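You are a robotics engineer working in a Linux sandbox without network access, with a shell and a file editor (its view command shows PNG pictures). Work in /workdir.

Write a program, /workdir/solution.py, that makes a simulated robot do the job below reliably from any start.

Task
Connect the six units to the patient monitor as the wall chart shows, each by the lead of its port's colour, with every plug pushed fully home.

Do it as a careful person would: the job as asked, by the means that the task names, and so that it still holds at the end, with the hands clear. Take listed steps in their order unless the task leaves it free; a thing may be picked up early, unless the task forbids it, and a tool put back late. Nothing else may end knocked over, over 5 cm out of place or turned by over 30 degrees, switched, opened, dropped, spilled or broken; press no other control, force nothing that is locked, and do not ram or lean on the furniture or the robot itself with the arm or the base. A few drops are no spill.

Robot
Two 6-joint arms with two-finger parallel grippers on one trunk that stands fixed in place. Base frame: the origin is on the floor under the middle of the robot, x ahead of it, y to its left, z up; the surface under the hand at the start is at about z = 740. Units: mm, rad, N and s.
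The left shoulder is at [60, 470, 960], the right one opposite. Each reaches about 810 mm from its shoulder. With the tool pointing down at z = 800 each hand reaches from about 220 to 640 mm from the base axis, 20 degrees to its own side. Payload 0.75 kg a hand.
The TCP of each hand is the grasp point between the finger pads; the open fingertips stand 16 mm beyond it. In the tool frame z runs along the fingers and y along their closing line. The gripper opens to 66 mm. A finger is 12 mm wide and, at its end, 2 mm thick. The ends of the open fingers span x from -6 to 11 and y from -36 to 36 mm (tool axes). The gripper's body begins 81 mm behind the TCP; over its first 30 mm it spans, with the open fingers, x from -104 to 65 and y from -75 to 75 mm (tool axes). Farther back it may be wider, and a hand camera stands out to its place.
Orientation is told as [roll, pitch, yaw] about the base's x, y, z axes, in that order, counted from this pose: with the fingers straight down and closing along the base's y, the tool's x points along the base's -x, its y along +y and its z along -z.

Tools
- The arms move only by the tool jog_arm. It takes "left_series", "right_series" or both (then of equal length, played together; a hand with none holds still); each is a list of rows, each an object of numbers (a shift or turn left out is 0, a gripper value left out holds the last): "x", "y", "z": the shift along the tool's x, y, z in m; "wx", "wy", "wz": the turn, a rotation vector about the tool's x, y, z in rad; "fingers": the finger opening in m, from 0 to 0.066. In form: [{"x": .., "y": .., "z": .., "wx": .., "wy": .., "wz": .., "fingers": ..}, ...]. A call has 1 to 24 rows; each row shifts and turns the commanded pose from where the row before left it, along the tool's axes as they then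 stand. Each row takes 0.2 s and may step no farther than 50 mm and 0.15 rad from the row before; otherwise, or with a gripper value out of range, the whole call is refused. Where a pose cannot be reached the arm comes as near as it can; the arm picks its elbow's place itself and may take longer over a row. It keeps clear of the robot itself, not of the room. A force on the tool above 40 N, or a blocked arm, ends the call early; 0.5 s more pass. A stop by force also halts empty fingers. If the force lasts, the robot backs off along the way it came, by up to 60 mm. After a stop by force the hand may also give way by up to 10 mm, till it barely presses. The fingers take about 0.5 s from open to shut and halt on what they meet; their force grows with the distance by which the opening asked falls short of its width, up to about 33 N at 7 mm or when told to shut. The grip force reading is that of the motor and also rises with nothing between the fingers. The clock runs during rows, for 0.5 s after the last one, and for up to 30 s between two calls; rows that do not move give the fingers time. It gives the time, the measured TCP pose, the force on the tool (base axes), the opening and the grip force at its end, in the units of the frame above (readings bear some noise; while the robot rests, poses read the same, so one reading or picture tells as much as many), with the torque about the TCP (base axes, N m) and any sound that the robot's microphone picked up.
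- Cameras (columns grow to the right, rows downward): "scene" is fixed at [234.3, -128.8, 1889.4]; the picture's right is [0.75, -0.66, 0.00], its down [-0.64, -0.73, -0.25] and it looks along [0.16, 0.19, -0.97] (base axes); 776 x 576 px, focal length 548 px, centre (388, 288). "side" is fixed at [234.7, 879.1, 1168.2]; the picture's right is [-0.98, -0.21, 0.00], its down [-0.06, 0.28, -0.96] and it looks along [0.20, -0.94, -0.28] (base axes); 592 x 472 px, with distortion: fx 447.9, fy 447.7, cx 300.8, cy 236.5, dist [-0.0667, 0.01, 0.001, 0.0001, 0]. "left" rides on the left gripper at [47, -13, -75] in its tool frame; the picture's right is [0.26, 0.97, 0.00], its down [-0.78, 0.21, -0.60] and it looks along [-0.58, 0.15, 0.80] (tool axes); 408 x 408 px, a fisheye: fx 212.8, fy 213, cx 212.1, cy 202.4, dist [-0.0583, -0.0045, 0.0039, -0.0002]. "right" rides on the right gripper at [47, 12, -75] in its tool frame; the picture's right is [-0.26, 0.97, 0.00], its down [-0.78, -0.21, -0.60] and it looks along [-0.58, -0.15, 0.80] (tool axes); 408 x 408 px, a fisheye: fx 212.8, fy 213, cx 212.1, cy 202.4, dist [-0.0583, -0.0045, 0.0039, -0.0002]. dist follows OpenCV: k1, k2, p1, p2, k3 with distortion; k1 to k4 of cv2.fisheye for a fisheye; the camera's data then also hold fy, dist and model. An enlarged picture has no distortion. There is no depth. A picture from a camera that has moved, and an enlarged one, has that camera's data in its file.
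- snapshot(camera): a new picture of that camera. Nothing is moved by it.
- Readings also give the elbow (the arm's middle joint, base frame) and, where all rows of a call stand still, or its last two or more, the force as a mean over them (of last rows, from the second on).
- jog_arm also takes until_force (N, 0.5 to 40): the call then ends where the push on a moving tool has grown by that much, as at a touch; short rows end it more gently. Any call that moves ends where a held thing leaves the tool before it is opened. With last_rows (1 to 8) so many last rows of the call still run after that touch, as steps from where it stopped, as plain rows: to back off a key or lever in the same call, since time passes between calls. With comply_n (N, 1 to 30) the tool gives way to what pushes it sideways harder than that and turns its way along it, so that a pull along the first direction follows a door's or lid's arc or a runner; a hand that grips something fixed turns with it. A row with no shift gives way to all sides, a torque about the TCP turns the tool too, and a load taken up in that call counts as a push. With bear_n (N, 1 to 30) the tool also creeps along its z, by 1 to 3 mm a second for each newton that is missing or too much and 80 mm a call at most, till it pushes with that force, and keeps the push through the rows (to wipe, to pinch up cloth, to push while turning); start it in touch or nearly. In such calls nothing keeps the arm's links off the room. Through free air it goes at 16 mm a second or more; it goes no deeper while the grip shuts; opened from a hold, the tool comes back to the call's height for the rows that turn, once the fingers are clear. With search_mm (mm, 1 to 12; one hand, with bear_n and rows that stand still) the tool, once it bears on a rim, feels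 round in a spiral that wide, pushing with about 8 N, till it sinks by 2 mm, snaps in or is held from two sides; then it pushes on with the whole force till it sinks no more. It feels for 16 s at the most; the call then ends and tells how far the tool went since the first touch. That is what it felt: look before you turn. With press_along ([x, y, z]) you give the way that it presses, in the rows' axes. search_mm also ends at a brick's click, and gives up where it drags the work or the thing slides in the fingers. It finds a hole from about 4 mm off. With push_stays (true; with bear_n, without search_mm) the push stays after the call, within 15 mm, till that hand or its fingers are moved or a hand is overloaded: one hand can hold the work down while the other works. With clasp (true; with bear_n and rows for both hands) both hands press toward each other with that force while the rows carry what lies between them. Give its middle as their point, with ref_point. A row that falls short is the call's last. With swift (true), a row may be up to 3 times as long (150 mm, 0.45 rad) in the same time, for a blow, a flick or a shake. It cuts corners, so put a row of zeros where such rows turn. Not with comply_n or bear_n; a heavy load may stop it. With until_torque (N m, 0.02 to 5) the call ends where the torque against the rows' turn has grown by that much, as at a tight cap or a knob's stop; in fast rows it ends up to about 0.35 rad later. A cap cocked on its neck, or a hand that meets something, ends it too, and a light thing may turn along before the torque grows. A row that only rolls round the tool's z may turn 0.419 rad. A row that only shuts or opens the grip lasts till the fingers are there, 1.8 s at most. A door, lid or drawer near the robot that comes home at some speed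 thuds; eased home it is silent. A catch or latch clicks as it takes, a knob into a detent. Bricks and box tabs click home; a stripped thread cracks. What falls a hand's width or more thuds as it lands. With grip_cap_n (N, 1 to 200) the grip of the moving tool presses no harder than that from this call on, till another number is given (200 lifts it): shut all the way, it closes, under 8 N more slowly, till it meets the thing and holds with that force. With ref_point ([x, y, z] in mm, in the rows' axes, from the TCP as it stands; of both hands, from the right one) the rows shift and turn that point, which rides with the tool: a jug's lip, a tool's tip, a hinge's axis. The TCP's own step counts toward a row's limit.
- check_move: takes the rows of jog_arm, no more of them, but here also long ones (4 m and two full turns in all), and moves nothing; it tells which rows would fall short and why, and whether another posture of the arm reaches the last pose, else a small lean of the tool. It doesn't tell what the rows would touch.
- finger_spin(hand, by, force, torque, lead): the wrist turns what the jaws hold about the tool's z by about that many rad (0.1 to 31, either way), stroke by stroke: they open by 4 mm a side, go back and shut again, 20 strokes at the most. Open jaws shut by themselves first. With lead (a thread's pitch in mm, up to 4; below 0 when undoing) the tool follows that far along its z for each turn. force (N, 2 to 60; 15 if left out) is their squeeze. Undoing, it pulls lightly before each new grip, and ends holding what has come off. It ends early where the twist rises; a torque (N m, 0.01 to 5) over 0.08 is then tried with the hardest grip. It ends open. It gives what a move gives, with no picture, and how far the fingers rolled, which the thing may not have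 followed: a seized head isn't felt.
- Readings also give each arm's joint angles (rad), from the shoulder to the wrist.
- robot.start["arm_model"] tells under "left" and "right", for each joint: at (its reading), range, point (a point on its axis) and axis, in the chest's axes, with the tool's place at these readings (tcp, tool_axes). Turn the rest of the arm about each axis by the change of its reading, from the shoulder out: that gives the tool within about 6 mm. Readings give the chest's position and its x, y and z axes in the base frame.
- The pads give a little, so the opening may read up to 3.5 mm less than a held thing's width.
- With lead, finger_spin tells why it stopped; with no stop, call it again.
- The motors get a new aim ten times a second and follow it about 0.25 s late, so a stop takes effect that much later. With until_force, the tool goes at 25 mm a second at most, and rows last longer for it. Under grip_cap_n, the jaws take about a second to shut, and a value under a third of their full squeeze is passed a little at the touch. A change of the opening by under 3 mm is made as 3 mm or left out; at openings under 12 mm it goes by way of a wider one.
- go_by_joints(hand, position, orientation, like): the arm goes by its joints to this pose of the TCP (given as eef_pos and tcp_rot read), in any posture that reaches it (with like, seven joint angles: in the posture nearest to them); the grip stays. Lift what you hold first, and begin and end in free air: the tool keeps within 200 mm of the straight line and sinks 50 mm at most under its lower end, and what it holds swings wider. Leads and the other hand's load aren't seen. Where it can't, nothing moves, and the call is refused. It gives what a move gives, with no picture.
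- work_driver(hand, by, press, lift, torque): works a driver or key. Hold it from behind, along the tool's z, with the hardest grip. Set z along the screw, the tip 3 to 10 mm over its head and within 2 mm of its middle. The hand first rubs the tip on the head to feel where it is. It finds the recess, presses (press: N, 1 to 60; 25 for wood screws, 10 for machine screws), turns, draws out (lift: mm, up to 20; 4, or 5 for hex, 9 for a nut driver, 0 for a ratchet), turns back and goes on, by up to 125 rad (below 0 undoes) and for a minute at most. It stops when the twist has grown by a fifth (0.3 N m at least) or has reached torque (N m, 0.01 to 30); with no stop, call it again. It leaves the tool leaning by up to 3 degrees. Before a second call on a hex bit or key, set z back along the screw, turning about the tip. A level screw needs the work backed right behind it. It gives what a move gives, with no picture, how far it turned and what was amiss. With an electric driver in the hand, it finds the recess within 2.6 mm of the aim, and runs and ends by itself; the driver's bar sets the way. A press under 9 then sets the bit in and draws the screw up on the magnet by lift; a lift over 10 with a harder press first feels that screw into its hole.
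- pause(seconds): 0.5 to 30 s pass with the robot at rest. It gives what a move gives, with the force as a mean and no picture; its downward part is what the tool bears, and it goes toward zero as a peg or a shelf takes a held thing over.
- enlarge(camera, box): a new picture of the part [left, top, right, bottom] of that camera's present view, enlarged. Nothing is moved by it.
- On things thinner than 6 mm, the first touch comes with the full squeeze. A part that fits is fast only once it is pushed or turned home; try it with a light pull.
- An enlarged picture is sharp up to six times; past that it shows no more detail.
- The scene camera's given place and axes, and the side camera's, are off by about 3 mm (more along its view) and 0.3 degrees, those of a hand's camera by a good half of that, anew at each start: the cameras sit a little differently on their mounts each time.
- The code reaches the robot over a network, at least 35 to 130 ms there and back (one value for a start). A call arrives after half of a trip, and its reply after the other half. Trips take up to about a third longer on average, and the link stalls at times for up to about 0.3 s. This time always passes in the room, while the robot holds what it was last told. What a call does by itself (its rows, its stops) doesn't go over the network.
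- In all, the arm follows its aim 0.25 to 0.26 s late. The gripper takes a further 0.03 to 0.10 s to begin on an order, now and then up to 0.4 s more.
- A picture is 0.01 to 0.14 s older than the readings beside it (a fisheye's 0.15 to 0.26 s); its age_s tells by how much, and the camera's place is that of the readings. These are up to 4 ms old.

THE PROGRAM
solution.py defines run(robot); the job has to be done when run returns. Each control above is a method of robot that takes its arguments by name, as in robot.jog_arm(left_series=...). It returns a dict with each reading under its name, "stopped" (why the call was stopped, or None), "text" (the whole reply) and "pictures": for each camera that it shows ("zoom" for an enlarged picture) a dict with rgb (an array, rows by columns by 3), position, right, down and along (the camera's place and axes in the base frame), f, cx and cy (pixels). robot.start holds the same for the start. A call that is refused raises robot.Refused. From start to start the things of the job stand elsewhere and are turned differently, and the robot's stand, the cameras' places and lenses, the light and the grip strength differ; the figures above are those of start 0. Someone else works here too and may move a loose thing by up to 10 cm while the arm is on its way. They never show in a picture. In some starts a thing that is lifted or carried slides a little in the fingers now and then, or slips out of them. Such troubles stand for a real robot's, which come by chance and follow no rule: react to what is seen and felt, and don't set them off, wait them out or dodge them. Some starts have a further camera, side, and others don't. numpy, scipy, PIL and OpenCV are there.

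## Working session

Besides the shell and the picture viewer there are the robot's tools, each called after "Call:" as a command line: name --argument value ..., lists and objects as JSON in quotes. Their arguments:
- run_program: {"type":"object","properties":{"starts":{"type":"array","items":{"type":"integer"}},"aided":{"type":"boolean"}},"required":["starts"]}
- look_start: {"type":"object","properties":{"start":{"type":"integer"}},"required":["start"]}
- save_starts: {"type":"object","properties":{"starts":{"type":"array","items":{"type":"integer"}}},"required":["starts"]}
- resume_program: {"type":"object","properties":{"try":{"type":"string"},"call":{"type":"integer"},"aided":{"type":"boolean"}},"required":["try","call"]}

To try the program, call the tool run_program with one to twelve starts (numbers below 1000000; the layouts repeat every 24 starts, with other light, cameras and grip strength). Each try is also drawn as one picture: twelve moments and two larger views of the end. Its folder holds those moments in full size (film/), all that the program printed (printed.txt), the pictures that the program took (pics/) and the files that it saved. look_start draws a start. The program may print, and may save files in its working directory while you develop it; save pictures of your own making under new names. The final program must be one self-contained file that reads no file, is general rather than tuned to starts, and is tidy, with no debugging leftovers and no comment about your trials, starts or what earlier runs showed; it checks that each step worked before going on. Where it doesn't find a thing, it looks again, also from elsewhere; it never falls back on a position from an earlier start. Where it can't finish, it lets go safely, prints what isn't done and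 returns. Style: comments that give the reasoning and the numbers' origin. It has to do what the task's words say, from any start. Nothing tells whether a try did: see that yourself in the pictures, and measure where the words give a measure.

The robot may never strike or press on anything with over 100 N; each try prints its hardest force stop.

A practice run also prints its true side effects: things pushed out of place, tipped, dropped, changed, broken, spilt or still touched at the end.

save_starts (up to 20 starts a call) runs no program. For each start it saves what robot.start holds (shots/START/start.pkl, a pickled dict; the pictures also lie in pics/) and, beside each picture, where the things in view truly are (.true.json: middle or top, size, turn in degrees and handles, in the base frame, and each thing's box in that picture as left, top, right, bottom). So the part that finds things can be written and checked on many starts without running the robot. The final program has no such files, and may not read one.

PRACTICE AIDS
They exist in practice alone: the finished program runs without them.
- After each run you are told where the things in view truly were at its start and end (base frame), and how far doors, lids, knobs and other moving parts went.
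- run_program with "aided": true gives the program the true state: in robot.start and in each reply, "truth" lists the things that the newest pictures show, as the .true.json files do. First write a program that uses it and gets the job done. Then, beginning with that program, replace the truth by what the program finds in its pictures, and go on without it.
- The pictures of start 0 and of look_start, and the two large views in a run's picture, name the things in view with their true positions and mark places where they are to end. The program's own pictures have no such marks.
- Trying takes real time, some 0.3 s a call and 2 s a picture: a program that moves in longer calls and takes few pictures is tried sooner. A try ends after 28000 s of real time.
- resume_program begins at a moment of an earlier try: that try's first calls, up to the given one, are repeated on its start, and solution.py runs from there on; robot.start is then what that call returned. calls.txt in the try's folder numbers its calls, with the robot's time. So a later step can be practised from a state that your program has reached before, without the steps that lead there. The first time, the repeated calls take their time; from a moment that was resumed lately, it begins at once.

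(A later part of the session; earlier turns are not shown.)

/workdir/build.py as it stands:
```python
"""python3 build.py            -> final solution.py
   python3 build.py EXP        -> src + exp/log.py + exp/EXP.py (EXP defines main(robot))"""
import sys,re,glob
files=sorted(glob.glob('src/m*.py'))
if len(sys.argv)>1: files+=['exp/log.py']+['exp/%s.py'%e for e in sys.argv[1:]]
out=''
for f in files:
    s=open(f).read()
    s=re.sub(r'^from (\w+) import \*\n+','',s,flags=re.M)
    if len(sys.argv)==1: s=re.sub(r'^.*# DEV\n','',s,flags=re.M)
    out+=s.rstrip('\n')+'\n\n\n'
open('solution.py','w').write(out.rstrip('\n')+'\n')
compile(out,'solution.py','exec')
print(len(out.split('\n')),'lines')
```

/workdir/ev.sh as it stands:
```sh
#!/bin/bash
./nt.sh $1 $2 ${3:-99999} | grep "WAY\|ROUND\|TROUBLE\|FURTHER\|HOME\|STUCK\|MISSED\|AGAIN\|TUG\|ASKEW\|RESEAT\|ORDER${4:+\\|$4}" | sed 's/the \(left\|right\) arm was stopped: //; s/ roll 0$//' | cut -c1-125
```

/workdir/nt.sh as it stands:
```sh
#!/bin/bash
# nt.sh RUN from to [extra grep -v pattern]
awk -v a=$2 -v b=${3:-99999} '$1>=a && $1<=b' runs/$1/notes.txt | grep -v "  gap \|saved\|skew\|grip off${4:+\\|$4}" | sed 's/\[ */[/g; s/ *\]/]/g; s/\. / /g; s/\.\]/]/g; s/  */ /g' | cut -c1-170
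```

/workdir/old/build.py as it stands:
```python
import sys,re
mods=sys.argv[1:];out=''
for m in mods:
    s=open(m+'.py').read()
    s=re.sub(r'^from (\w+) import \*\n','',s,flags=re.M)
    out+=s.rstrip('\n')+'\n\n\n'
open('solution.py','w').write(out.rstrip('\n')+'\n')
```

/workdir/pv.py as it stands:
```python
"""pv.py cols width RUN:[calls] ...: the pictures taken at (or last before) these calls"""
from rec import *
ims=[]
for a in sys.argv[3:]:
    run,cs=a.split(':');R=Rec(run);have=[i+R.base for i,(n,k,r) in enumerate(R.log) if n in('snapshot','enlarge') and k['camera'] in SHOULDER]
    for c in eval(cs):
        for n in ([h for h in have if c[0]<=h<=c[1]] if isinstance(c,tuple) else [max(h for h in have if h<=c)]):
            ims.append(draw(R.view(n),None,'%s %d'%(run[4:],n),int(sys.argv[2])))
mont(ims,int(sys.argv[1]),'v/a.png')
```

Call:
run_program --starts '[17,41,65,89,113,137,9,33,57,81,105,129]'

```text
start 17: the program ran to its end; ended at 839 s after 536 calls; force stops 0; side effects: none; picture: runs/050_start17/film.png
truly, at the start (base frame, mm): red lead middle [413.0, 241.0, 743.0]; red plug middle [456.0, 377.0, 747.0], turned -27.0 degrees; red plug middle [497.0, 356.0, 747.0], turned -27.0 degrees; blue lead middle [465.0, 26.0, 746.0]; blue plug middle [473.0, 149.0, 747.0], turned -10.0 degrees; blue plug middle [519.0, 142.0, 747.0], turned -10.0 degrees; yellow lead middle [328.0, -243.0, 743.0]; yellow plug middle [274.0, -155.0, 747.0], turned 19.0 degrees; yellow plug middle [318.0, -140.0, 747.0], turned 19.0 degrees; orange lead middle [460.0, 19.0, 743.0]; orange plug middle [413.0, -73.0, 747.0], turned 166.0 degrees; orange plug middle [457.0, -84.0, 747.0], turned 166.0 degrees; green lead middle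 [438.0, -519.0, 790.0]; green plug middle [352.0, -582.0, 747.0], turned 144.0 degrees; green plug middle [390.0, -609.0, 747.0], turned 144.0 degrees; black lead middle [392.0, -303.0, 743.0]
truly, at the end (base frame, mm): red lead middle [413.0, 241.0, 743.0]; red plug middle [456.0, 377.0, 747.0], turned -29.0 degrees; red plug middle [497.0, 356.0, 747.0], turned -26.0 degrees; blue lead middle [423.0, 46.0, 759.0]; blue plug middle [542.0, 162.0, 781.0], turned -96.0 degrees; blue plug middle [514.0, -98.0, 780.0], turned -97.0 degrees; yellow lead middle [440.0, 29.0, 766.0]; yellow plug middle [543.0, 67.0, 780.0], turned -96.0 degrees; yellow plug middle [532.0, -27.0, 780.0], turned -97.0 degrees; orange lead middle [410.0, -248.0, 766.0]; orange plug middle [501.0, -312.0, 780.0], turned -96.0 degrees; orange plug middle [512.0, -206.0, 780.0], turned -96.0 degrees; green lead middle [458.0, -528.0, 786.0]; green plug middle [362.0, -577.0, 747.0], turned 131.0 degrees; green plug middle [393.0, -610.0, 747.0], turned 135.0 degrees; black lead middle [392.0, -303.0, 743.0]
home 6 set()
calls 536 real 1602 s, in calls 1373 s

start 41: the program ran to its end; ended at 864 s after 545 calls; force stops 1, the hardest at 54 N; side effects: none; picture: runs/050_start41/film.png
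truly, at the start (base frame, mm): red lead middle [413.0, 241.0, 743.0]; red plug middle [456.0, 377.0, 747.0], turned -27.0 degrees; red plug middle [497.0, 356.0, 747.0], turned -27.0 degrees; blue lead middle [465.0, 26.0, 746.0]; blue plug middle [473.0, 150.0, 747.0], turned -10.0 degrees; blue plug middle [519.0, 142.0, 747.0], turned -10.0 degrees; yellow lead middle [329.0, -243.0, 743.0]; yellow plug middle [274.0, -155.0, 747.0], turned 19.0 degrees; yellow plug middle [318.0, -140.0, 747.0], turned 19.0 degrees; orange lead middle [460.0, 19.0, 743.0]; orange plug middle [413.0, -73.0, 747.0], turned 166.0 degrees; orange plug middle [457.0, -84.0, 747.0], turned 166.0 degrees; green lead middle [438.0, -518.0, 790.0]; green plug middle [353.0, -581.0, 747.0], turned 144.0 degrees; green plug middle [390.0, -608.0, 747.0], turned 144.0 degrees; black lead middle [392.0, -303.0, 743.0]
truly, at the end (base frame, mm): red lead middle [407.0, 244.0, 743.0]; red plug middle [456.0, 377.0, 747.0], turned -27.0 degrees; red plug middle [497.0, 356.0, 747.0], turned -27.0 degrees; blue lead middle [439.0, 38.0, 772.0]; blue plug middle [513.0, -102.0, 780.0], turned -97.0 degrees; blue plug middle [542.0, 162.0, 781.0], turned -96.0 degrees; yellow lead middle [440.0, 29.0, 766.0]; yellow plug middle [542.0, 64.0, 780.0], turned -96.0 degrees; yellow plug middle [532.0, -32.0, 780.0], turned -96.0 degrees; orange lead middle [410.0, -250.0, 767.0]; orange plug middle [501.0, -312.0, 780.0], turned -96.0 degrees; orange plug middle [512.0, -211.0, 780.0], turned -96.0 degrees; green lead middle [459.0, -527.0, 787.0]; green plug middle [364.0, -577.0, 747.0], turned 132.0 degrees; green plug middle [395.0, -609.0, 747.0], turned 133.0 degrees; black lead middle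 [392.0, -303.0, 743.0]
home 6 set()
calls 545 real 1679 s, in calls 1440 s

start 65: the program ran to its end; ended at 881 s after 547 calls; force stops 0; side effects: none; picture: runs/050_start65/film.png
truly, at the start (base frame, mm): red lead middle [413.0, 241.0, 743.0]; red plug middle [456.0, 377.0, 747.0], turned -27.0 degrees; red plug middle [497.0, 356.0, 747.0], turned -27.0 degrees; blue lead middle [465.0, 26.0, 746.0]; blue plug middle [473.0, 149.0, 747.0], turned -10.0 degrees; blue plug middle [519.0, 142.0, 747.0], turned -10.0 degrees; yellow lead middle [328.0, -243.0, 743.0]; yellow plug middle [274.0, -155.0, 747.0], turned 19.0 degrees; yellow plug middle [318.0, -140.0, 747.0], turned 19.0 degrees; orange lead middle [460.0, 19.0, 743.0]; orange plug middle [413.0, -73.0, 747.0], turned 166.0 degrees; orange plug middle [457.0, -84.0, 747.0], turned 166.0 degrees; green lead middle [438.0, -519.0, 790.0]; green plug middle [352.0, -582.0, 747.0], turned 144.0 degrees; green plug middle [390.0, -609.0, 747.0], turned 144.0 degrees; black lead middle [392.0, -303.0, 743.0]
truly, at the end (base frame, mm): red lead middle [414.0, 241.0, 743.0]; red plug middle [456.0, 377.0, 747.0], turned -27.0 degrees; red plug middle [497.0, 356.0, 747.0], turned -27.0 degrees; blue lead middle [423.0, 46.0, 758.0]; blue plug middle [542.0, 162.0, 780.0], turned -96.0 degrees; blue plug middle [514.0, -98.0, 780.0], turned -97.0 degrees; yellow lead middle [440.0, 28.0, 765.0]; yellow plug middle [542.0, 65.0, 780.0], turned -97.0 degrees; yellow plug middle [532.0, -28.0, 780.0], turned -96.0 degrees; orange lead middle [410.0, -250.0, 767.0]; orange plug middle [501.0, -314.0, 780.0], turned -97.0 degrees; orange plug middle [512.0, -207.0,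 780.0], turned -96.0 degrees; green lead middle [459.0, -528.0, 786.0]; green plug middle [363.0, -576.0, 747.0], turned 125.0 degrees; green plug middle [394.0, -610.0, 747.0], turned 133.0 degrees; black lead middle [391.0, -304.0, 743.0]
home 6 set()
calls 547 real 1664 s, in calls 1417 s

start 89: the program ran to its end; ended at 842 s after 545 calls; force stops 0; side effects: none; picture: runs/050_start89/film.png
truly, at the start (base frame, mm): red lead middle [413.0, 241.0, 743.0]; red plug middle [456.0, 377.0, 747.0], turned -27.0 degrees; red plug middle [497.0, 356.0, 747.0], turned -27.0 degrees; blue lead middle [465.0, 26.0, 746.0]; blue plug middle [473.0, 150.0, 747.0], turned -10.0 degrees; blue plug middle [519.0, 142.0, 747.0], turned -10.0 degrees; yellow lead middle [329.0, -243.0, 743.0]; yellow plug middle [274.0, -155.0, 747.0], turned 19.0 degrees; yellow plug middle [318.0, -140.0, 747.0], turned 19.0 degrees; orange lead middle [460.0, 19.0, 743.0]; orange plug middle [413.0, -73.0, 747.0], turned 166.0 degrees; orange plug middle [457.0, -84.0, 747.0], turned 166.0 degrees; green lead middle [438.0, -518.0, 790.0]; green plug middle [353.0, -581.0, 747.0], turned 144.0 degrees; green plug middle [390.0, -608.0, 747.0], turned 144.0 degrees; black lead middle [392.0, -303.0, 743.0]
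truly, at the end (base frame, mm): red lead middle [415.0, 240.0, 743.0]; red plug middle [456.0, 377.0, 747.0], turned -27.0 degrees; red plug middle [497.0, 356.0, 747.0], turned -27.0 degrees; blue lead middle [424.0, 43.0, 758.0]; blue plug middle [542.0, 162.0, 780.0], turned -96.0 degrees; blue plug middle [513.0, -103.0, 780.0], turned -96.0 degrees; yellow lead middle [440.0, 26.0, 765.0]; yellow plug middle [542.0, 65.0, 780.0], turned -96.0 degrees; yellow plug middle [531.0, -32.0, 780.0], turned -96.0 degrees; orange lead middle [410.0, -250.0, 765.0]; orange plug middle [501.0, -312.0, 780.0], turned -96.0 degrees; orange plug middle [512.0, -211.0, 780.0], turned -96.0 degrees; green lead middle [456.0, -527.0, 787.0]; green plug middle [362.0, -580.0, 747.0], turned 136.0 degrees; green plug middle [393.0, -609.0, 747.0], turned 135.0 degrees; black lead middle [392.0, -303.0, 743.0]
home 6 set()
calls 545 real 1601 s, in calls 1404 s

start 113: the program ran to its end; ended at 1023 s after 604 calls; force stops 0; side effects: none; picture: runs/050_start113/film.png
truly, at the start (base frame, mm): red lead middle [413.0, 241.0, 743.0]; red plug middle [456.0, 377.0, 747.0], turned -27.0 degrees; red plug middle [497.0, 356.0, 747.0], turned -27.0 degrees; blue lead middle [465.0, 26.0, 746.0]; blue plug middle [473.0, 149.0, 747.0], turned -10.0 degrees; blue plug middle [519.0, 142.0, 747.0], turned -10.0 degrees; yellow lead middle [328.0, -243.0, 743.0]; yellow plug middle [274.0, -155.0, 747.0], turned 19.0 degrees; yellow plug middle [318.0, -140.0, 747.0], turned 19.0 degrees; orange lead middle [460.0, 19.0, 743.0]; orange plug middle [413.0, -73.0, 747.0], turned 166.0 degrees; orange plug middle [457.0, -84.0, 747.0], turned 166.0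 degrees; green lead middle [438.0, -519.0, 790.0]; green plug middle [352.0, -582.0, 747.0], turned 144.0 degrees; green plug middle [390.0, -609.0, 747.0], turned 144.0 degrees; black lead middle [392.0, -303.0, 743.0]
truly, at the end (base frame, mm): red lead middle [413.0, 241.0, 743.0]; red plug middle [456.0, 377.0, 747.0], turned -27.0 degrees; red plug middle [497.0, 356.0, 747.0], turned -27.0 degrees; blue lead middle [464.0, 0.0, 770.0]; blue plug middle [542.0, 161.0, 780.0], turned -94.0 degrees; blue plug middle [513.0, -103.0, 780.0], turned -96.0 degrees; yellow lead middle [439.0, 28.0, 765.0]; yellow plug middle [539.0, 66.0, 780.0], turned -97.0 degrees; yellow plug middle [532.0, -32.0, 780.0], turned -96.0 degrees; orange lead middle [410.0, -251.0, 766.0]; orange plug middle [501.0, -312.0, 780.0], turned -97.0 degrees; orange plug middle [512.0, -211.0, 780.0], turned -96.0 degrees; green lead middle [457.0, -528.0, 787.0]; green plug middle [362.0, -582.0, 747.0], turned 138.0 degrees; green plug middle [395.0, -610.0, 747.0], turned 133.0 degrees; black lead middle [392.0, -303.0, 743.0]
547 the blue plug is no longer where it was
home 6 set()
calls 604 real 1909 s, in calls 1608 s

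start 137: the program ran to its end; ended at 836 s after 537 calls; force stops 0; side effects: none; picture: runs/050_start137/film.png
truly, at the start (base frame, mm): red lead middle [413.0, 241.0, 743.0]; red plug middle [456.0, 377.0, 747.0], turned -27.0 degrees; red plug middle [497.0, 356.0, 747.0], turned -27.0 degrees; blue lead middle [465.0, 26.0, 746.0]; blue plug middle [473.0, 150.0, 747.0], turned -10.0 degrees; blue plug middle [519.0, 142.0, 747.0], turned -10.0 degrees; yellow lead middle [329.0, -243.0, 743.0]; yellow plug middle [274.0, -155.0, 747.0], turned 19.0 degrees; yellow plug middle [318.0, -140.0, 747.0], turned 19.0 degrees; orange lead middle [460.0, 19.0, 743.0]; orange plug middle [413.0, -73.0, 747.0], turned 166.0 degrees; orange plug middle [457.0, -84.0, 747.0], turned 166.0 degrees; green lead middle [438.0, -518.0, 790.0]; green plug middle [353.0, -581.0, 747.0], turned 144.0 degrees; green plug middle [390.0, -608.0, 747.0], turned 144.0 degrees; black lead middle [392.0, -303.0, 743.0]
truly, at the end (base frame, mm): red lead middle [411.0, 242.0, 743.0]; red plug middle [456.0, 377.0, 747.0], turned -27.0 degrees; red plug middle [497.0, 356.0, 747.0], turned -27.0 degrees; blue lead middle [424.0, 43.0, 759.0]; blue plug middle [542.0, 162.0, 781.0], turned -96.0 degrees; blue plug middle [513.0, -103.0, 780.0], turned -97.0 degrees; yellow lead middle [438.0, 19.0, 774.0]; yellow plug middle [542.0, 64.0, 780.0], turned -96.0 degrees; yellow plug middle [532.0, -33.0, 780.0], turned -96.0 degrees; orange lead middle [410.0, -250.0, 766.0]; orange plug middle [501.0, -312.0, 780.0], turned -96.0 degrees; orange plug middle [512.0, -212.0, 780.0], turned -96.0 degrees; green lead middle [461.0, -527.0, 787.0]; green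 plug middle [364.0, -577.0, 747.0], turned 131.0 degrees; green plug middle [399.0, -608.0, 747.0], turned 132.0 degrees; black lead middle [392.0, -303.0, 743.0]
home 6 set()
calls 537 real 1687 s, in calls 1421 s

start 9: the program crashed; ended at 704 s after 406 calls; force stops 1, the hardest at 40 N; side effects: pm pulse tipped; pm red lead a is still touched; pm blue lead is still touched; pm blue lead a does not stay where it was left; picture: runs/050_start9/film.png
truly, at the start (base frame, mm): red lead middle [293.0, 111.0, 743.0]; red plug middle [212.0, 201.0, 747.0], turned 16.0 degrees; red plug middle [256.0, 213.0, 747.0], turned 16.0 degrees; blue lead middle [347.0, 138.0, 773.0]; blue plug middle [312.0, 239.0, 747.0], turned 0.0 degrees; blue plug middle [358.0, 239.0, 747.0], turned 0.0 degrees; yellow lead middle [320.0, -78.0, 743.0]; yellow plug middle [274.0, 14.0, 747.0], turned 14.0 degrees; yellow plug middle [319.0, 25.0, 747.0], turned 14.0 degrees; orange lead middle [398.0, 74.0, 744.0]; orange plug middle [421.0, -27.0, 747.0], turned -154.0 degrees; orange plug middle [462.0, -7.0, 747.0], turned -154.0 degrees; green lead middle [371.0, -320.0, 743.0]; green plug middle [366.0, -450.0, 747.0], turned -172.0 degrees; green plug middle [412.0, -443.0, 747.0], turned -172.0 degrees; black lead middle [463.0, -177.0, 743.0]
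truly, at the end (base frame, mm): red lead middle [43.0, 165.0, 72.0]; red plug middle [153.0, 57.0, 63.0], turned 132.0 degrees; red plug middle [88.0, 138.0, 55.0], turned 63.0 degrees; blue lead middle [345.0, 123.0, 929.0]; blue plug middle [266.0, 167.0, 908.0], turned -85.0 degrees; blue plug middle [464.0, 38.0, 785.0], turned -105.0 degrees; yellow lead middle [320.0, -78.0, 743.0]; yellow plug middle [268.0, 12.0, 747.0], turned 19.0 degrees; yellow plug middle [321.0, 26.0, 747.0], turned 12.0 degrees; orange lead middle [429.0, -155.0, 772.0]; orange plug middle [547.0, -207.0, 780.0], turned -85.0 degrees; orange plug middle [457.0, -72.0, 783.0], turned 81.0 degrees; green lead middle [371.0, -320.0, 743.0]; green plug middle [366.0, -450.0, 747.0], turned -172.0 degrees; green plug middle [412.0, -443.0, 747.0], turned -172.0 degrees; black lead middle [435.0, -172.0, 743.0]
calls 406 real 1454 s, in calls 1235 s
Traceback (most recent call last):
  File "solution.py", line 2535, in run
    try: main(robot)
         ~~~~^^^^^^^
  File "solution.py", line 2637, in main
    B.connect_lead(c);looks(B,c)
                      ~~~~~^^^^^
  File "solution.py", line 2613, in looks
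    for y in (330,60)[::int(B.busy.side)]: B.overlook(y)
                                           ~~~~~~~~~~^^^
  File "solution.py", line 1524, in overlook
    self.survey = self.face(target, [-back - 30, -40, 300], [-back + 30, 40, 360]).view()
                  ~~~~~~~~~^^^^^^^^^^^^^^^^^^^^^^^^^^^^^^^^^^^^^^^^^^^^^^^^^^^^^^^
  File "solution.py", line 1229, in face
    self.travel(arm, min(options, key=lambda q: norm(q - arm.q) - 3 * np.sign(q[4])), opening=OPEN)
    ~~~~~~~~~~~^^^^^^^^^^^^^^^^^^^^^^^^^^^^^^^^^^^^^^^^^^^^^^^^^^^^^^^^^^^^^^^^^^^^^^^^^^^^^^^^^^^^
  File "solution.py", line 1167, in travel
    return arm.swing(route, rest=3, fingers=opening)
           ~~~~~~~~~^^^^^^^^^^^^^^^^^^^^^^^^^^^^^^^^
  File "solution.py", line 760, in swing
    self.send(self.steps(aims, stride), **options)
    ~~~~~~~~~^^^^^^^^^^^^^^^^^^^^^^^^^^^^^^^^^^^^^
  File "solution.py", line 738, in send
    self.move(self.robot.jog_arm, not aims, **{self.hand + '_series': rows}, **options)
    ~~~~~~~~~^^^^^^^^^^^^^^^^^^^^^^^^^^^^^^^^^^^^^^^^^^^^^^^^^^^^^^^^^^^^^^^^^^^^^^^^^^
  File "solution.py", line 825, in move
    raise Trouble(f'the {self.hand} arm was stopped: {self.reply["stopped"] or "out of reach"}')
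<run_path>.Trouble: the left arm was stopped: stopped in row 16 (left hand): the force on the tool passed its limit at 40 N (the readings are from after the stop); the commanded pose is now the measured one

start 33: the program ran to its end; ended at 695 s after 454 calls; force stops 0; side effects: none; picture: runs/050_start33/film.png
truly, at the start (base frame, mm): red lead middle [293.0, 111.0, 743.0]; red plug middle [212.0, 201.0, 747.0], turned 16.0 degrees; red plug middle [256.0, 213.0, 747.0], turned 16.0 degrees; blue lead middle [347.0, 138.0, 773.0]; blue plug middle [312.0, 239.0, 747.0], turned 0.0 degrees; blue plug middle [358.0, 238.0, 747.0], turned 0.0 degrees; yellow lead middle [320.0, -78.0, 743.0]; yellow plug middle [274.0, 14.0, 747.0], turned 14.0 degrees; yellow plug middle [319.0, 25.0, 747.0], turned 14.0 degrees; orange lead middle [398.0, 74.0, 744.0]; orange plug middle [421.0, -27.0, 747.0], turned -154.0 degrees; orange plug middle [462.0, -7.0, 747.0], turned -154.0 degrees; green lead middle [371.0, -320.0, 743.0]; green plug middle [366.0, -450.0, 747.0], turned -172.0 degrees; green plug middle [412.0, -443.0, 747.0], turned -172.0 degrees; black lead middle [463.0, -177.0, 743.0]
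truly, at the end (base frame, mm): red lead middle [293.0, 110.0, 743.0]; red plug middle [212.0, 201.0, 747.0], turned 16.0 degrees; red plug middle [256.0, 213.0, 747.0], turned 16.0 degrees; blue lead middle [398.0, 102.0, 778.0]; blue plug middle [454.0, 245.0, 780.0], turned -80.0 degrees; blue plug middle [504.0, -19.0, 780.0], turned -80.0 degrees; yellow lead middle [395.0, 81.0, 780.0]; yellow plug middle [483.0, 152.0, 780.0], turned -79.0 degrees; yellow plug middle [501.0, 54.0, 780.0], turned -80.0 degrees; orange lead middle [447.0, -187.0, 760.0]; orange plug middle [547.0, -208.0, 780.0], turned -84.0 degrees; orange plug middle [533.0, -123.0, 780.0], turned -79.0 degrees; green lead middle [371.0, -320.0, 743.0]; green plug middle [366.0, -450.0, 747.0], turned -172.0 degrees; green plug middle [412.0, -443.0, 747.0], turned -172.0 degrees; black lead middle [461.0, -182.0, 743.0]
home 6 set()
calls 454 real 1468 s, in calls 1308 s

start 57: the program ran to its end; ended at 744 s after 471 calls; force stops 0; side effects: none; picture: runs/050_start57/film.png
truly, at the start (base frame, mm): red lead middle [293.0, 111.0, 743.0]; red plug middle [212.0, 201.0, 747.0], turned 16.0 degrees; red plug middle [256.0, 213.0, 747.0], turned 16.0 degrees; blue lead middle [347.0, 138.0, 773.0]; blue plug middle [312.0, 239.0, 747.0], turned 0.0 degrees; blue plug middle [358.0, 238.0, 747.0], turned 0.0 degrees; yellow lead middle [320.0, -78.0, 743.0]; yellow plug middle [274.0, 14.0, 747.0], turned 14.0 degrees; yellow plug middle [319.0, 25.0, 747.0], turned 14.0 degrees; orange lead middle [398.0, 74.0, 744.0]; orange plug middle [421.0, -27.0, 747.0], turned -154.0 degrees; orange plug middle [462.0, -7.0, 747.0], turned -154.0 degrees; green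 lead middle [371.0, -320.0, 743.0]; green plug middle [366.0, -450.0, 747.0], turned -172.0 degrees; green plug middle [412.0, -443.0, 747.0], turned -172.0 degrees; black lead middle [463.0, -177.0, 743.0]
truly, at the end (base frame, mm): red lead middle [294.0, 111.0, 743.0]; red plug middle [212.0, 201.0, 747.0], turned 16.0 degrees; red plug middle [256.0, 213.0, 747.0], turned 16.0 degrees; blue lead middle [448.0, 69.0, 777.0]; blue plug middle [454.0, 246.0, 780.0], turned -76.0 degrees; blue plug middle [504.0, -19.0, 780.0], turned -80.0 degrees; yellow lead middle [451.0, 34.0, 780.0]; yellow plug middle [481.0, 138.0, 780.0], turned 109.0 degrees; yellow plug middle [501.0, 54.0, 780.0], turned -80.0 degrees; orange lead middle [447.0, -184.0, 760.0]; orange plug middle [547.0, -208.0, 780.0], turned -84.0 degrees; orange plug middle [534.0, -123.0, 780.0], turned -79.0 degrees; green lead middle [371.0, -320.0, 743.0]; green plug middle [366.0, -450.0, 747.0], turned -172.0 degrees; green plug middle [412.0, -443.0, 747.0], turned -172.0 degrees; black lead middle [463.0, -177.0, 743.0]
home 6 set()
calls 471 real 1553 s, in calls 1352 s

start 81: the program ran to its end; ended at 765 s after 460 calls; force stops 0; side effects: none; picture: runs/050_start81/film.png
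truly, at the start (base frame, mm): red lead middle [293.0, 111.0, 743.0]; red plug middle [212.0, 201.0, 747.0], turned 16.0 degrees; red plug middle [256.0, 213.0, 747.0], turned 16.0 degrees; blue lead middle [347.0, 138.0, 773.0]; blue plug middle [312.0, 239.0, 747.0], turned 0.0 degrees; blue plug middle [358.0, 238.0, 747.0], turned 0.0 degrees; yellow lead middle [320.0, -78.0, 743.0]; yellow plug middle [274.0, 14.0, 747.0], turned 14.0 degrees; yellow plug middle [319.0, 25.0, 747.0], turned 14.0 degrees; orange lead middle [398.0, 74.0, 744.0]; orange plug middle [421.0, -27.0, 747.0], turned -154.0 degrees; orange plug middle [462.0, -7.0, 747.0], turned -154.0 degrees; green lead middle [371.0, -320.0, 743.0]; green plug middle [366.0, -450.0, 747.0], turned -172.0 degrees; green plug middle [412.0, -443.0, 747.0], turned -172.0 degrees; black lead middle [463.0, -177.0, 743.0]
truly, at the end (base frame, mm): red lead middle [294.0, 111.0, 743.0]; red plug middle [212.0, 201.0, 747.0], turned 16.0 degrees; red plug middle [256.0, 213.0, 747.0], turned 16.0 degrees; blue lead middle [442.0, 76.0, 784.0]; blue plug middle [453.0, 247.0, 780.0], turned -77.0 degrees; blue plug middle [504.0, -19.0, 780.0], turned -80.0 degrees; yellow lead middle [397.0, 83.0, 761.0]; yellow plug middle [482.0, 152.0, 780.0], turned -79.0 degrees; yellow plug middle [500.0, 54.0, 780.0], turned -80.0 degrees; orange lead middle [450.0, -196.0, 765.0]; orange plug middle [547.0, -209.0, 780.0], turned -84.0 degrees; orange plug middle [534.0, -123.0, 780.0], turned 102.0 degrees; green lead middle [371.0, -320.0, 743.0]; green plug middle [366.0, -450.0, 747.0], turned -172.0 degrees; green plug middle [412.0, -443.0, 747.0], turned -172.0 degrees; black lead middle [463.0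, -177.0, 743.0]
home 6 set()
calls 460 real 1551 s, in calls 1353 s

start 105: the program ran to its end; ended at 942 s after 573 calls; force stops 0; side effects: none; picture: runs/050_start105/film.png
truly, at the start (base frame, mm): red lead middle [293.0, 111.0, 743.0]; red plug middle [212.0, 201.0, 747.0], turned 16.0 degrees; red plug middle [256.0, 213.0, 747.0], turned 16.0 degrees; blue lead middle [347.0, 138.0, 773.0]; blue plug middle [312.0, 239.0, 747.0], turned 0.0 degrees; blue plug middle [358.0, 238.0, 747.0], turned 0.0 degrees; yellow lead middle [320.0, -78.0, 743.0]; yellow plug middle [274.0, 14.0, 747.0], turned 14.0 degrees; yellow plug middle [319.0, 25.0, 747.0], turned 14.0 degrees; orange lead middle [398.0, 74.0, 744.0]; orange plug middle [421.0, -27.0, 747.0], turned -154.0 degrees; orange plug middle [462.0, -7.0, 747.0], turned -154.0 degrees; green lead middle [371.0, -320.0, 743.0]; green plug middle [366.0, -450.0, 747.0], turned -172.0 degrees; green plug middle [412.0, -443.0, 747.0], turned -172.0 degrees; black lead middle [463.0, -177.0, 743.0]
truly, at the end (base frame, mm): red lead middle [284.0, 100.0, 743.0]; red plug middle [211.0, 201.0, 747.0], turned 11.0 degrees; red plug middle [247.0, 197.0, 747.0], turned 12.0 degrees; blue lead middle [396.0, 98.0, 790.0]; blue plug middle [454.0, 247.0, 780.0], turned -79.0 degrees; blue plug middle [503.0, -18.0, 780.0], turned -80.0 degrees; yellow lead middle [399.0, 82.0, 761.0]; yellow plug middle [483.0, 152.0, 780.0], turned -79.0 degrees; yellow plug middle [501.0, 54.0, 780.0], turned -80.0 degrees; orange lead middle [448.0, -190.0, 768.0]; orange plug middle [547.0, -209.0, 780.0], turned -88.0 degrees; orange plug middle [533.0, -123.0, 780.0], turned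 -82.0 degrees; green lead middle [371.0, -320.0, 743.0]; green plug middle [366.0, -450.0, 747.0], turned -172.0 degrees; green plug middle [412.0, -443.0, 747.0], turned -172.0 degrees; black lead middle [459.0, -177.0, 743.0]
396 the fingers shut on 21 mm, not on the blue plug alone
515 the blue plug lies out of reach
home 6 set()
calls 573 real 1782 s, in calls 1529 s

start 129: the program ran to its end; ended at 818 s after 507 calls; force stops 0; side effects: none; picture: runs/050_start129/film.png
truly, at the start (base frame, mm): red lead middle [293.0, 111.0, 743.0]; red plug middle [212.0, 201.0, 747.0], turned 16.0 degrees; red plug middle [256.0, 213.0, 747.0], turned 16.0 degrees; blue lead middle [347.0, 138.0, 773.0]; blue plug middle [312.0, 239.0, 747.0], turned 0.0 degrees; blue plug middle [358.0, 238.0, 747.0], turned 0.0 degrees; yellow lead middle [320.0, -78.0, 743.0]; yellow plug middle [274.0, 14.0, 747.0], turned 14.0 degrees; yellow plug middle [319.0, 25.0, 747.0], turned 14.0 degrees; orange lead middle [398.0, 74.0, 744.0]; orange plug middle [421.0, -27.0, 747.0], turned -154.0 degrees; orange plug middle [462.0, -7.0, 747.0], turned -154.0 degrees; green lead middle [371.0, -320.0, 743.0]; green plug middle [366.0, -450.0, 747.0], turned -172.0 degrees; green plug middle [412.0, -443.0, 747.0], turned -172.0 degrees; black lead middle [463.0, -177.0, 743.0]
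truly, at the end (base frame, mm): red lead middle [294.0, 112.0, 743.0]; red plug middle [212.0, 201.0, 747.0], turned 16.0 degrees; red plug middle [256.0, 213.0, 747.0], turned 16.0 degrees; blue lead middle [394.0, 100.0, 778.0]; blue plug middle [454.0, 246.0, 780.0], turned -79.0 degrees; blue plug middle [503.0, -18.0, 780.0], turned -80.0 degrees; yellow lead middle [395.0, 82.0, 780.0]; yellow plug middle [482.0, 153.0, 780.0], turned -79.0 degrees; yellow plug middle [501.0, 55.0, 780.0], turned -79.0 degrees; orange lead middle [447.0, -185.0, 760.0]; orange plug middle [546.0, -206.0, 780.0], turned -85.0 degrees; orange plug middle [533.0, -122.0, 780.0], turned -79.0 degrees; green lead middle [371.0, -320.0, 743.0]; green plug middle [366.0, -450.0, 747.0], turned -172.0 degrees; green plug middle [412.0, -443.0, 747.0], turned -172.0 degrees; black lead middle [463.0, -177.0, 743.0]
344 something lies under the fingers
home 6 set()
calls 507 real 1665 s, in calls 1442 s
```

```bash
cd /workdir && python3 build.py common e11; for s in 17 41 65 89 113 137 9 33 57 81 105 129; do echo "== $s"; ./ev.sh 050_start$s 0 99999 "pieces orange" | cut -c1-105; done
```

```text
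2619 lines
== 17
84 pieces orange [3172, 1571, 68, 36]
90 ROUND blue off [476 154 745 1 -1 81] left [0 1 0 6] [440 335 81]
107 ORDER looked off (103, 107)
186 ROUND orange orange [419 -62 744 -2 -1 -104] right [0 0 0 6] [386 -89 -104] pivot
230 HOME orange orange [36 -0.7 -4.6]
238 WAY orange monitor [442 -185 744 1 1 39] right [45 0 0 1] 
267 HOME orange monitor [33.8 0.4 -2.9]
276 ORDER looked orange (270, 276)
309 WAY yellow yellow [281 -162 741 1 -4 110] right [45 0 0 1] 
336 STUCK yellow yellow [23.5 4.5 -6.6] roll 30
358 AGAIN yel/yel home
369 WAY yellow monitor [478 -13 753 65 -0 -41] left [45 0 -90 1] 
375 ROUND yellow monitor [481 -7 744 0 -2 -40] left [30 0 -12 6] [481 -7 -20] pivot
390 RESEAT
415 HOME yellow monitor [31 1.4 -0.9]
422 ORDER looked yellow (418, 422)
433 ROUND blue monitor [527 155 744 -0 -0 23] left [30 0 -12 6] [377 -41 -57] 
462 ROUND blue monitor [380 -40 744 0 1 -64] right [20 0 0 6] [436 -76 -44] pivot
496 HOME blue monitor [10.5 0.4 -0.7]
506 WAY blue blue [427 252 745 1 -1 85] left [45 0 0 1] 
529 HOME blue blue [10.9 0.4 -0.3]
536 ORDER looked blue (532, 536)
== 41
89 pieces orange [2640, 1576, 1533, 82]
96 ROUND blue off [516 150 752 -2 -1 82] left [30 1 -28 6] [469 360 82]
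115 ORDER looked off (110, 115)
195 ROUND orange orange [418 -62 744 -0 0 -103] right [0 0 0 6] [385 -89 -103] pivot
241 HOME orange orange [34.5 -0.8 -4.4]
249 WAY orange monitor [433 -202 746 -0 1 24] right [45 0 0 1] 
283 STUCK orange monitor [32.9 -0.5 -4.8]
300 AGAIN ora/mon home
310 ORDER looked orange (305, 310)
343 WAY yellow yellow [280 -162 743 -2 -5 110] right [45 0 0 1] 
376 HOME yellow yellow [34.7 1.1 -3] roll 30
385 ROUND yellow monitor [471 -14 744 -3 -1 -46] left [30 0 12 6] [471 -14 -66] pivot
423 HOME yellow monitor [31.2 0.8 -1.2]
430 ORDER looked yellow (426, 430)
438 ROUND blue monitor [486 229 744 -0 1 34] left [20 0 0 6] [369 -31 -66] 
467 ROUND blue monitor [370 -28 745 -0 1 -62] right [20 0 0 6] [397 -61 -42] pivot
502 HOME blue monitor [10 0.1 -0.8]
511 WAY blue blue [394 189 751 1 -0 61] left [45 0 0 1] 
513 WAY blue blue [393 189 749 -22 8 59] left [45 0 0 1] 
538 HOME blue blue [11.7 0.2 -0.6]
545 ORDER looked blue (541, 545)
== 65
84 pieces orange [3089, 1536, 35, 1]
90 ROUND blue off [475 155 745 2 -1 81] left [0 0 -12 6] [438 305 81]
109 ROUND none
113 ORDER looked off (109, 113)
191 ROUND orange orange [418 -63 744 0 -0 -104] right [0 0 0 6] [385 -90 -104] pivot
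232 HOME orange orange [31.1 -1.4 -2.4]
247 WAY orange monitor [431 -204 746 1 1 24] right [45 0 0 1] 
280 HOME orange monitor [37 0.8 -3.9]
288 ORDER looked orange (283, 288)
324 WAY yellow yellow [279 -164 743 0 0 110] right [45 0 0 1] 
352 STUCK yellow yellow [26.6 4.5 -5.8] roll 30
372 AGAIN yel/yel home
389 ROUND yellow monitor [474 -12 745 -2 1 -44] left [30 0 -12 6] [439 -69 -64] pivot
426 HOME yellow monitor [31.1 0.3 -1.1]
433 ORDER looked yellow (429, 433)
441 ROUND blue monitor [529 155 744 -0 1 37] left [45 0 0 6] [376 -41 -43] 
471 ROUND blue monitor [379 -42 745 -0 2 -57] right [20 0 0 6] [403 -104 -57] pivot
505 HOME blue monitor [9.8 0.9 -0.5]
516 WAY blue blue [427 250 743 1 0 80] left [45 0 0 1] 
540 HOME blue blue [11.7 0.6 -0.9]
547 ORDER looked blue (543, 547)
== 89
83 pieces orange [3087, 1560, 36, 14]
89 ROUND blue off [475 155 745 1 -1 81] left [0 1 0 6] [379 336 101]
106 ORDER looked off (102, 106)
186 ROUND orange orange [419 -62 744 -2 -1 -104] right [0 0 0 6] [386 -89 -104] pivot
227 HOME orange orange [33.3 -0.7 -3.3]
235 WAY orange monitor [442 -185 745 1 1 40] right [45 0 0 1] 
264 HOME orange monitor [32.7 0.1 -1.8]
273 ORDER looked orange (267, 273)
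306 WAY yellow yellow [280 -162 741 0 -4 110] right [45 0 0 1] 
337 STUCK yellow yellow [24.5 4.5 -6.2] roll 30
353 AGAIN yel/yel stuck
371 AGAIN yel/yel home
385 ROUND yellow monitor [481 -10 745 -0 -0 -42] left [30 0 12 6] [478 -40 -62] pivot
425 HOME yellow monitor [32.4 0.6 -1.9]
432 ORDER looked yellow (428, 432)
440 ROUND blue monitor [527 155 744 0 0 26] left [30 0 -12 6] [376 -41 -54] 
471 ROUND blue monitor [377 -38 745 0 1 -56] right [20 0 0 6] [431 -103 -56] pivot
505 HOME blue monitor [10.2 0.2 -0.3]
515 WAY blue blue [367 247 739 1 5 85] left [45 0 0 1] 
538 HOME blue blue [11.4 0.6 -0.7]
545 ORDER looked blue (541, 545)
== 113
89 pieces orange [2626, 1533, 1461, 70]
98 ROUND blue blue [476 155 745 2 -1 81] left [0 0 -12 6] [379 337 101] pivot
133 HOME blue blue [11.3 0.7 -1.2]
140 ORDER looked off (136, 140)
218 ROUND orange orange [418 -63 744 -0 -1 -104] right [0 0 0 6] [385 -90 -104] pivot
258 HOME orange orange [34.8 -0.4 -3.1]
270 WAY orange monitor [442 -184 746 1 -0 42] right [45 0 0 1] 
297 HOME orange monitor [33.3 0.7 -2.3]
306 ORDER looked orange (300, 306)
338 WAY yellow yellow [281 -162 742 0 -3 109] right [45 0 0 1] 
372 STUCK yellow yellow [33.2 2.2 -5.6] roll 30
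387 AGAIN yel/yel home
401 ROUND yellow monitor [471 -19 746 -2 -1 -49] left [30 0 12 6] [468 -48 -69] pivot
439 HOME yellow monitor [31.4 0.7 -1.4]
446 ORDER looked yellow (442, 446)
465 TUG blue [531 159 749 -4 -7 21] [489 143 745 0 0 20] left [20 0 0 2] [433 189 745 0 0 20]
497 ROUND blue monitor [492 194 743 1 -1 21] left [20 0 0 6] [379 -37 -19] 
538 WAY blue monitor [352 88 750 -14 3 75] right [45 0 14 1] 
543 ROUND blue monitor [352 94 744 -2 -31 83] right [20 0 0 6] [352 94 83] pivot
547 TROUBLE the blue plug is no longer where it was
561 WAY blue monitor [353 93 742 1 0 74] right [45 0 0 1] 
565 ROUND blue monitor [353 96 742 -2 -24 81] right [20 0 0 6] [353 96 81] pivot
567 WAY blue monitor [351 92 748 -16 -1 75] right [45 0 16 1] 
595 HOME blue monitor [9.9 0.4 -0.5]
604 ORDER looked blue (598, 604)
== 137
89 pieces orange [2647, 1588, 1547, 103]
95 ROUND none
100 ROUND blue off [475 155 745 2 -1 81] left [0 0 -12 6] [439 306 101]
116 ORDER looked off (112, 116)
198 ROUND orange orange [418 -63 745 -3 -1 -104] right [0 0 0 6] [385 -90 -104] pivot
238 HOME orange orange [34.4 -0.9 -4.6]
258 WAY orange monitor [442 -185 744 -1 -1 40] right [45 0 0 1] 
286 HOME orange monitor [33 -0.2 -2]
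295 ORDER looked orange (289, 295)
334 WAY yellow yellow [280 -163 743 2 -0 109] right [45 0 0 1] 
366 HOME yellow yellow [33 2 -2.4] roll 30
375 ROUND yellow monitor [468 -17 746 -2 1 -47] left [30 0 12 6] [466 -47 -67] pivot
392 RESEAT
418 HOME yellow monitor [32.3 0.2 -1.2]
425 ORDER looked yellow (421, 425)
433 ROUND blue monitor [537 159 744 2 1 39] left [30 0 -20 6] [376 -37 -41] 
463 ROUND blue monitor [380 -36 744 -2 1 -53] right [20 0 0 6] [377 -66 -53] pivot
496 HOME blue monitor [10.2 0.2 -0.7]
506 WAY blue blue [424 251 744 -2 2 84] left [45 0 0 1] 
530 HOME blue blue [11 0.6 -0]
537 ORDER looked blue (533, 537)
== 9
90 pieces orange [3203, 3010, 0, 0]
92 ROUND orange aloft [420 -16 746 -1 -1 -65] right [0 0 12 6] [471 -279 -78]
170 WAY orange monitor [425 -70 746 5 -1 93] right [45 0 0 1] 
200 HOME orange monitor [33.5 0.3 -2]
208 WAY orange orange [440 -241 753 -49 7 -70] right [35 0 49 1] 
218 ASKEW [477 -219 747 0 0 9]
230 WAY orange orange [486 -209 751 74 11 -47] right [45 0 -90 1] 
263 HOME orange orange [38.1 1.4 -2.9]
271 ORDER looked orange (266, 271)
278 ROUND blue monitor [361 242 747 2 -2 93] left [20 0 0 6] [384 124 53] 
304 ROUND blue monitor [428 180 747 1 0 49] left [45 0 0 6] [380 -43 -31] 
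331 ROUND blue monitor [379 -46 747 1 -0 -53] right [20 0 0 6] [385 -75 -53] pivot
365 HOME blue monitor [10.3 0.3 0.2]
374 WAY blue blue [330 189 746 -1 -1 77] left [45 0 0 1] 
402 HOME blue blue [20.5 -1.1 -0.9]
== 33
87 pieces orange [3172, 3038, 0, 0]
89 ROUND orange aloft [421 -16 746 -1 -1 -65] right [0 0 12 6] [443 -244 -78]
163 ROUND orange monitor [455 -37 747 2 1 50] right [30 0 -12 6] [461 -66 30] pivot
203 HOME orange monitor [35 0.7 -2.4]
211 WAY orange orange [446 -246 747 -1 5 -68] right [35 0 0 1] 
240 HOME orange orange [36.3 1.5 -1.7]
248 ORDER looked orange (243, 248)
253 ROUND blue monitor [362 240 747 2 -0 94] left [20 0 0 6] [385 122 54] 
277 WAY blue monitor [393 140 748 2 -0 60] right [45 0 0 1] 
304 HOME blue monitor [11 0.2 0]
323 WAY blue blue [327 189 742 -0 -1 76] left [45 0 0 1] 
346 HOME blue blue [10.6 0.4 -0.7]
353 ORDER looked blue (349, 353)
369 WAY yellow monitor [324 19 746 -2 -1 105] right [45 0 0 1] 
398 HOME yellow monitor [32.1 1 0.9]
408 ROUND yellow yellow [280 7 744 1 1 104] left [0 0 0 6] [301 72 64] pivot
447 HOME yellow yellow [32.3 0.2 -1.6]
454 ORDER looked yellow (450, 454)
== 57
88 pieces orange [3216, 3157, 0, 0]
90 ROUND orange aloft [420 -17 748 -3 -1 -65] right [0 0 12 6] [466 -260 -78]
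166 ROUND blue blue [315 242 747 -1 0 91] left [20 0 0 6] [315 395 91] pivot
204 HOME blue blue [21 -2.8 -1]
211 ORDER looked half (207, 211)
218 WAY orange monitor [447 -19 747 0 0 63] right [45 0 0 1] 
246 HOME orange monitor [32.2 1 -0.3]
254 WAY orange orange [462 -257 747 -0 6 -72] right [35 0 0 1] 
286 HOME orange orange [37.7 0.9 -2.4]
294 ORDER looked orange (289, 294)
311 WAY yellow monitor [325 18 745 -2 -1 105] right [45 0 0 1] 
343 HOME yellow monitor [32 1.8 0.1]
356 ROUND yellow yellow [279 8 745 -0 -1 104] left [0 0 12 6] [365 55 64] pivot
396 HOME yellow yellow [30.9 0.3 -1.3]
403 ORDER looked yellow (399, 403)
410 ROUND blue monitor [387 327 747 -0 1 57] left [45 0 0 6] [391 -8 17] 
436 WAY blue monitor [388 94 747 28 0 61] right [45 0 0 1] 
463 HOME blue monitor [11 0.5 -0.5]
471 ORDER looked blue (466, 471)
== 81
86 pieces orange [3165, 3056, 0, 0]
88 ROUND orange aloft [420 -16 748 -2 0 -64] right [0 0 12 6] [466 -260 -78]
161 ROUND blue blue [314 242 747 -1 0 91] left [20 0 0 6] [315 395 91] pivot
199 HOME blue blue [20.6 -1.9 -0.7]
206 ORDER looked half (202, 206)
213 WAY orange monitor [429 -32 753 90 3 76] right [45 0 -90 1] 
241 HOME orange monitor [31.5 0.8 -0.1]
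249 WAY orange orange [450 -251 752 -17 11 -85] right [45 0 0 1] 
279 HOME orange orange [35.4 0.3 -0.4]
287 ORDER looked orange (282, 287)
304 WAY yellow monitor [324 19 745 -3 -1 105] right [45 0 0 1] 
335 HOME yellow monitor [30.3 0.7 -0.3]
345 ROUND yellow yellow [278 5 740 3 3 105] left [0 0 0 6] [365 53 65] pivot
383 HOME yellow yellow [33 1 -2.5]
390 ORDER looked yellow (386, 390)
397 ROUND blue monitor [388 328 747 -0 1 58] left [45 0 0 6] [393 -8 18] 
423 WAY blue monitor [392 29 755 18 2 -18] right [45 0 0 1] 
452 HOME blue monitor [10.7 -0.1 0.1]
460 ORDER looked blue (455, 460)
== 105
92 pieces orange [3223, 3154, 1, 0]
94 ROUND orange aloft [420 -16 748 -1 -1 -65] right [0 0 12 6] [442 -244 -78]
168 WAY orange monitor [411 -27 745 93 3 75] right [45 0 -90 1] 
198 HOME orange monitor [32.9 1.3 -1.5]
206 WAY orange orange [456 -228 745 87 0 -87] right [25 0 -90 1] 
245 HOME orange orange [37.8 0.6 -3.1]
253 ORDER looked orange (248, 253)
270 WAY yellow monitor [324 19 745 -4 -1 104] right [45 0 0 1] 
305 STUCK yellow monitor [30.2 0.1 1]
319 AGAIN yel/mon home
333 ROUND yellow yellow [282 9 758 60 -23 97] left [0 0 -60 6] [341 20 57] pivot
335 ROUND yellow yellow [279 8 747 1 -2 104] left [0 0 0 6] [341 20 44] pivot
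375 HOME yellow yellow [32.9 0.6 -2.3]
382 ORDER looked yellow (378, 382)
389 ROUND blue monitor [370 233 753 57 -1 99] left [45 0 -42 6] [386 -8 39] 
396 TROUBLE the fingers shut on 21 mm, not on the blue plug alone
413 ROUND blue monitor [378 239 745 93 -1 94] left [0 0 -102 6] [312 104 74] 
441 ROUND blue monitor [297 106 745 90 9 96] left [0 1 -90 6] [444 -18 16] 
480 WAY blue monitor [445 -11 748 1 0 21] right [45 0 0 1] 
505 HOME blue monitor [11.1 0.4 0.1]
515 TROUBLE the blue plug lies out of reach
532 ROUND blue blue [249 64 748 -1 2 103] left [0 0 12 6] [300 74 63] pivot
534 ROUND blue blue [249 63 750 -12 5 105] left [0 0 20 6] [300 73 65] pivot
566 HOME blue blue [10.8 0.3 -1]
573 ORDER looked blue (569, 573)
== 129
90 pieces orange [3216, 3140, 2, 0]
92 ROUND orange aloft [421 -16 747 -2 -1 -65] right [0 0 12 6] [466 -260 -78]
166 WAY orange monitor [454 -34 752 3 1 60] right [45 0 0 1] 
196 HOME orange monitor [32.4 1 -0.7]
204 WAY orange orange [455 -251 748 -1 5 -61] right [35 0 0 1] 
236 HOME orange orange [37 3.8 -2.7]
244 ORDER looked orange (239, 244)
259 ROUND blue monitor [362 239 747 3 -2 95] left [20 0 0 6] [384 121 55] 
284 WAY blue monitor [394 136 748 2 -1 59] right [45 0 0 1] 
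311 HOME blue monitor [11.1 -0 0.1]
320 WAY blue blue [326 188 743 -3 -1 76] left [45 0 0 1] 
344 TROUBLE something lies under the fingers
359 WAY blue blue [318 189 743 1 2 96] left [45 0 0 1] 
383 HOME blue blue [10.2 0.3 -0.6]
390 ORDER looked blue (386, 390)
407 WAY yellow monitor [325 19 737 -1 -6 104] right [45 0 0 1] 
437 HOME yellow monitor [31.2 1 -0]
464 ROUND yellow yellow [279 4 743 1 -2 104] left [0 0 0 6] [344 16 64] pivot
500 HOME yellow yellow [31.1 1.4 -1.3]
507 ORDER looked yellow (503, 507)
```

```bash
cd /workdir && export OMP_NUM_THREADS=1; ./nt.sh 050_start9 374 410; sed -n 398,407p runs/050_start9/calls.txt; python3 pv.py 4 400 "050_start9:[(370,406)]"; ls runs/050_start9/film
```

```text
374 fit blue 113 0.94 [330, 189, 746, -1, -1, 77]
374 WAY blue blue [330 189 746 -1 -1 77] left [45 0 0 1] 
376 standoff 96 0.99 [0.1 0.5 0.3 0.4 -0.7 -0.7] [330 190 746 -0 -1 76]
376 beside 0.14
378 near 81 0.93 [-1.1 0.7 2 2.3 -2.2 0.8] [328.8 188.7 748.4 1.9 -3.5 77]
381 shut 16.9 of 18.0 1
384 in hand 101 0.90 [-0.4 -0.1 -0.3 -0.7 1.2 1.1] 16.9
385 port blue 96 1.00 [-0.91 -0.27 -0.38 0.02 0.03 0.09]
392 push 4 2 [1.8 1 -0.5 -0.1 0.2 0.1] [-5 5 3] 1.00 16.9
393 push 4 2 [4.1 0.2 -0.3 -0.1 0.3 -0] [-10 6 5] 1.00 16.9
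394 push 4 2 [6.7 -0.3 -0.4 -0.2 0.3 0] [-8 6 4] 1.00 16.9
395 push 4 2 [8.6 -0.8 -0.3 -0.2 0.3 -0.1] [-10 6 5] 1.00 16.9
396 push 4 2 [11.9 -1 -0.4 -0.2 0.3 -0.2] [-8 5 4] 1.00 16.9
397 push 4 2 [14.1 -1.1 -0.5 -0.1 0.3 -0.1] [-9 6 5] 1.00 16.9
398 push 4 2 [15.1 -2.6 -0.4 -0.1 0.3 -0.3] [-10 5 6] 1.00 16.9
399 push 1.5 7 [15.5 -3.3 -0.5 -0.1 0.2 -0.6] [-10 1 4] 1.00 16.9
400 push 1.5 12 [16.3 -3 -0.4 -0.1 0.1 -0.6] [-15 1 2] 1.00 16.9
401 push 1.5 17 [20.1 0 -0.7 -0.1 0.1 -0] [-16 1 1] 1.00 16.9 heard: snap
402 push 2 17 [20.5 -1.1 -0.9 -0.3 0.2 0] [-23 2 3] 1.00 16.9
402 HOME blue blue [20.5 -1.1 -0.9] roll 0
398 692.1 s go_by_joints
399 693.0 s go_by_joints
400 693.9 s go_by_joints
401 694.8 s go_by_joints
402 695.6 s go_by_joints
403 696.5 s go_by_joints
404 698.2 s jog_arm
405 700.0 s jog_arm
406 703.9 s jog_arm
00_0s.png
01_33s.png
02_73s.png
03_106s.png
04_135s.png
05_170s.png
06_228s.png
07_291s.png
08_365s.png
09_453s.png
10_593s.png
11_704s.png
```

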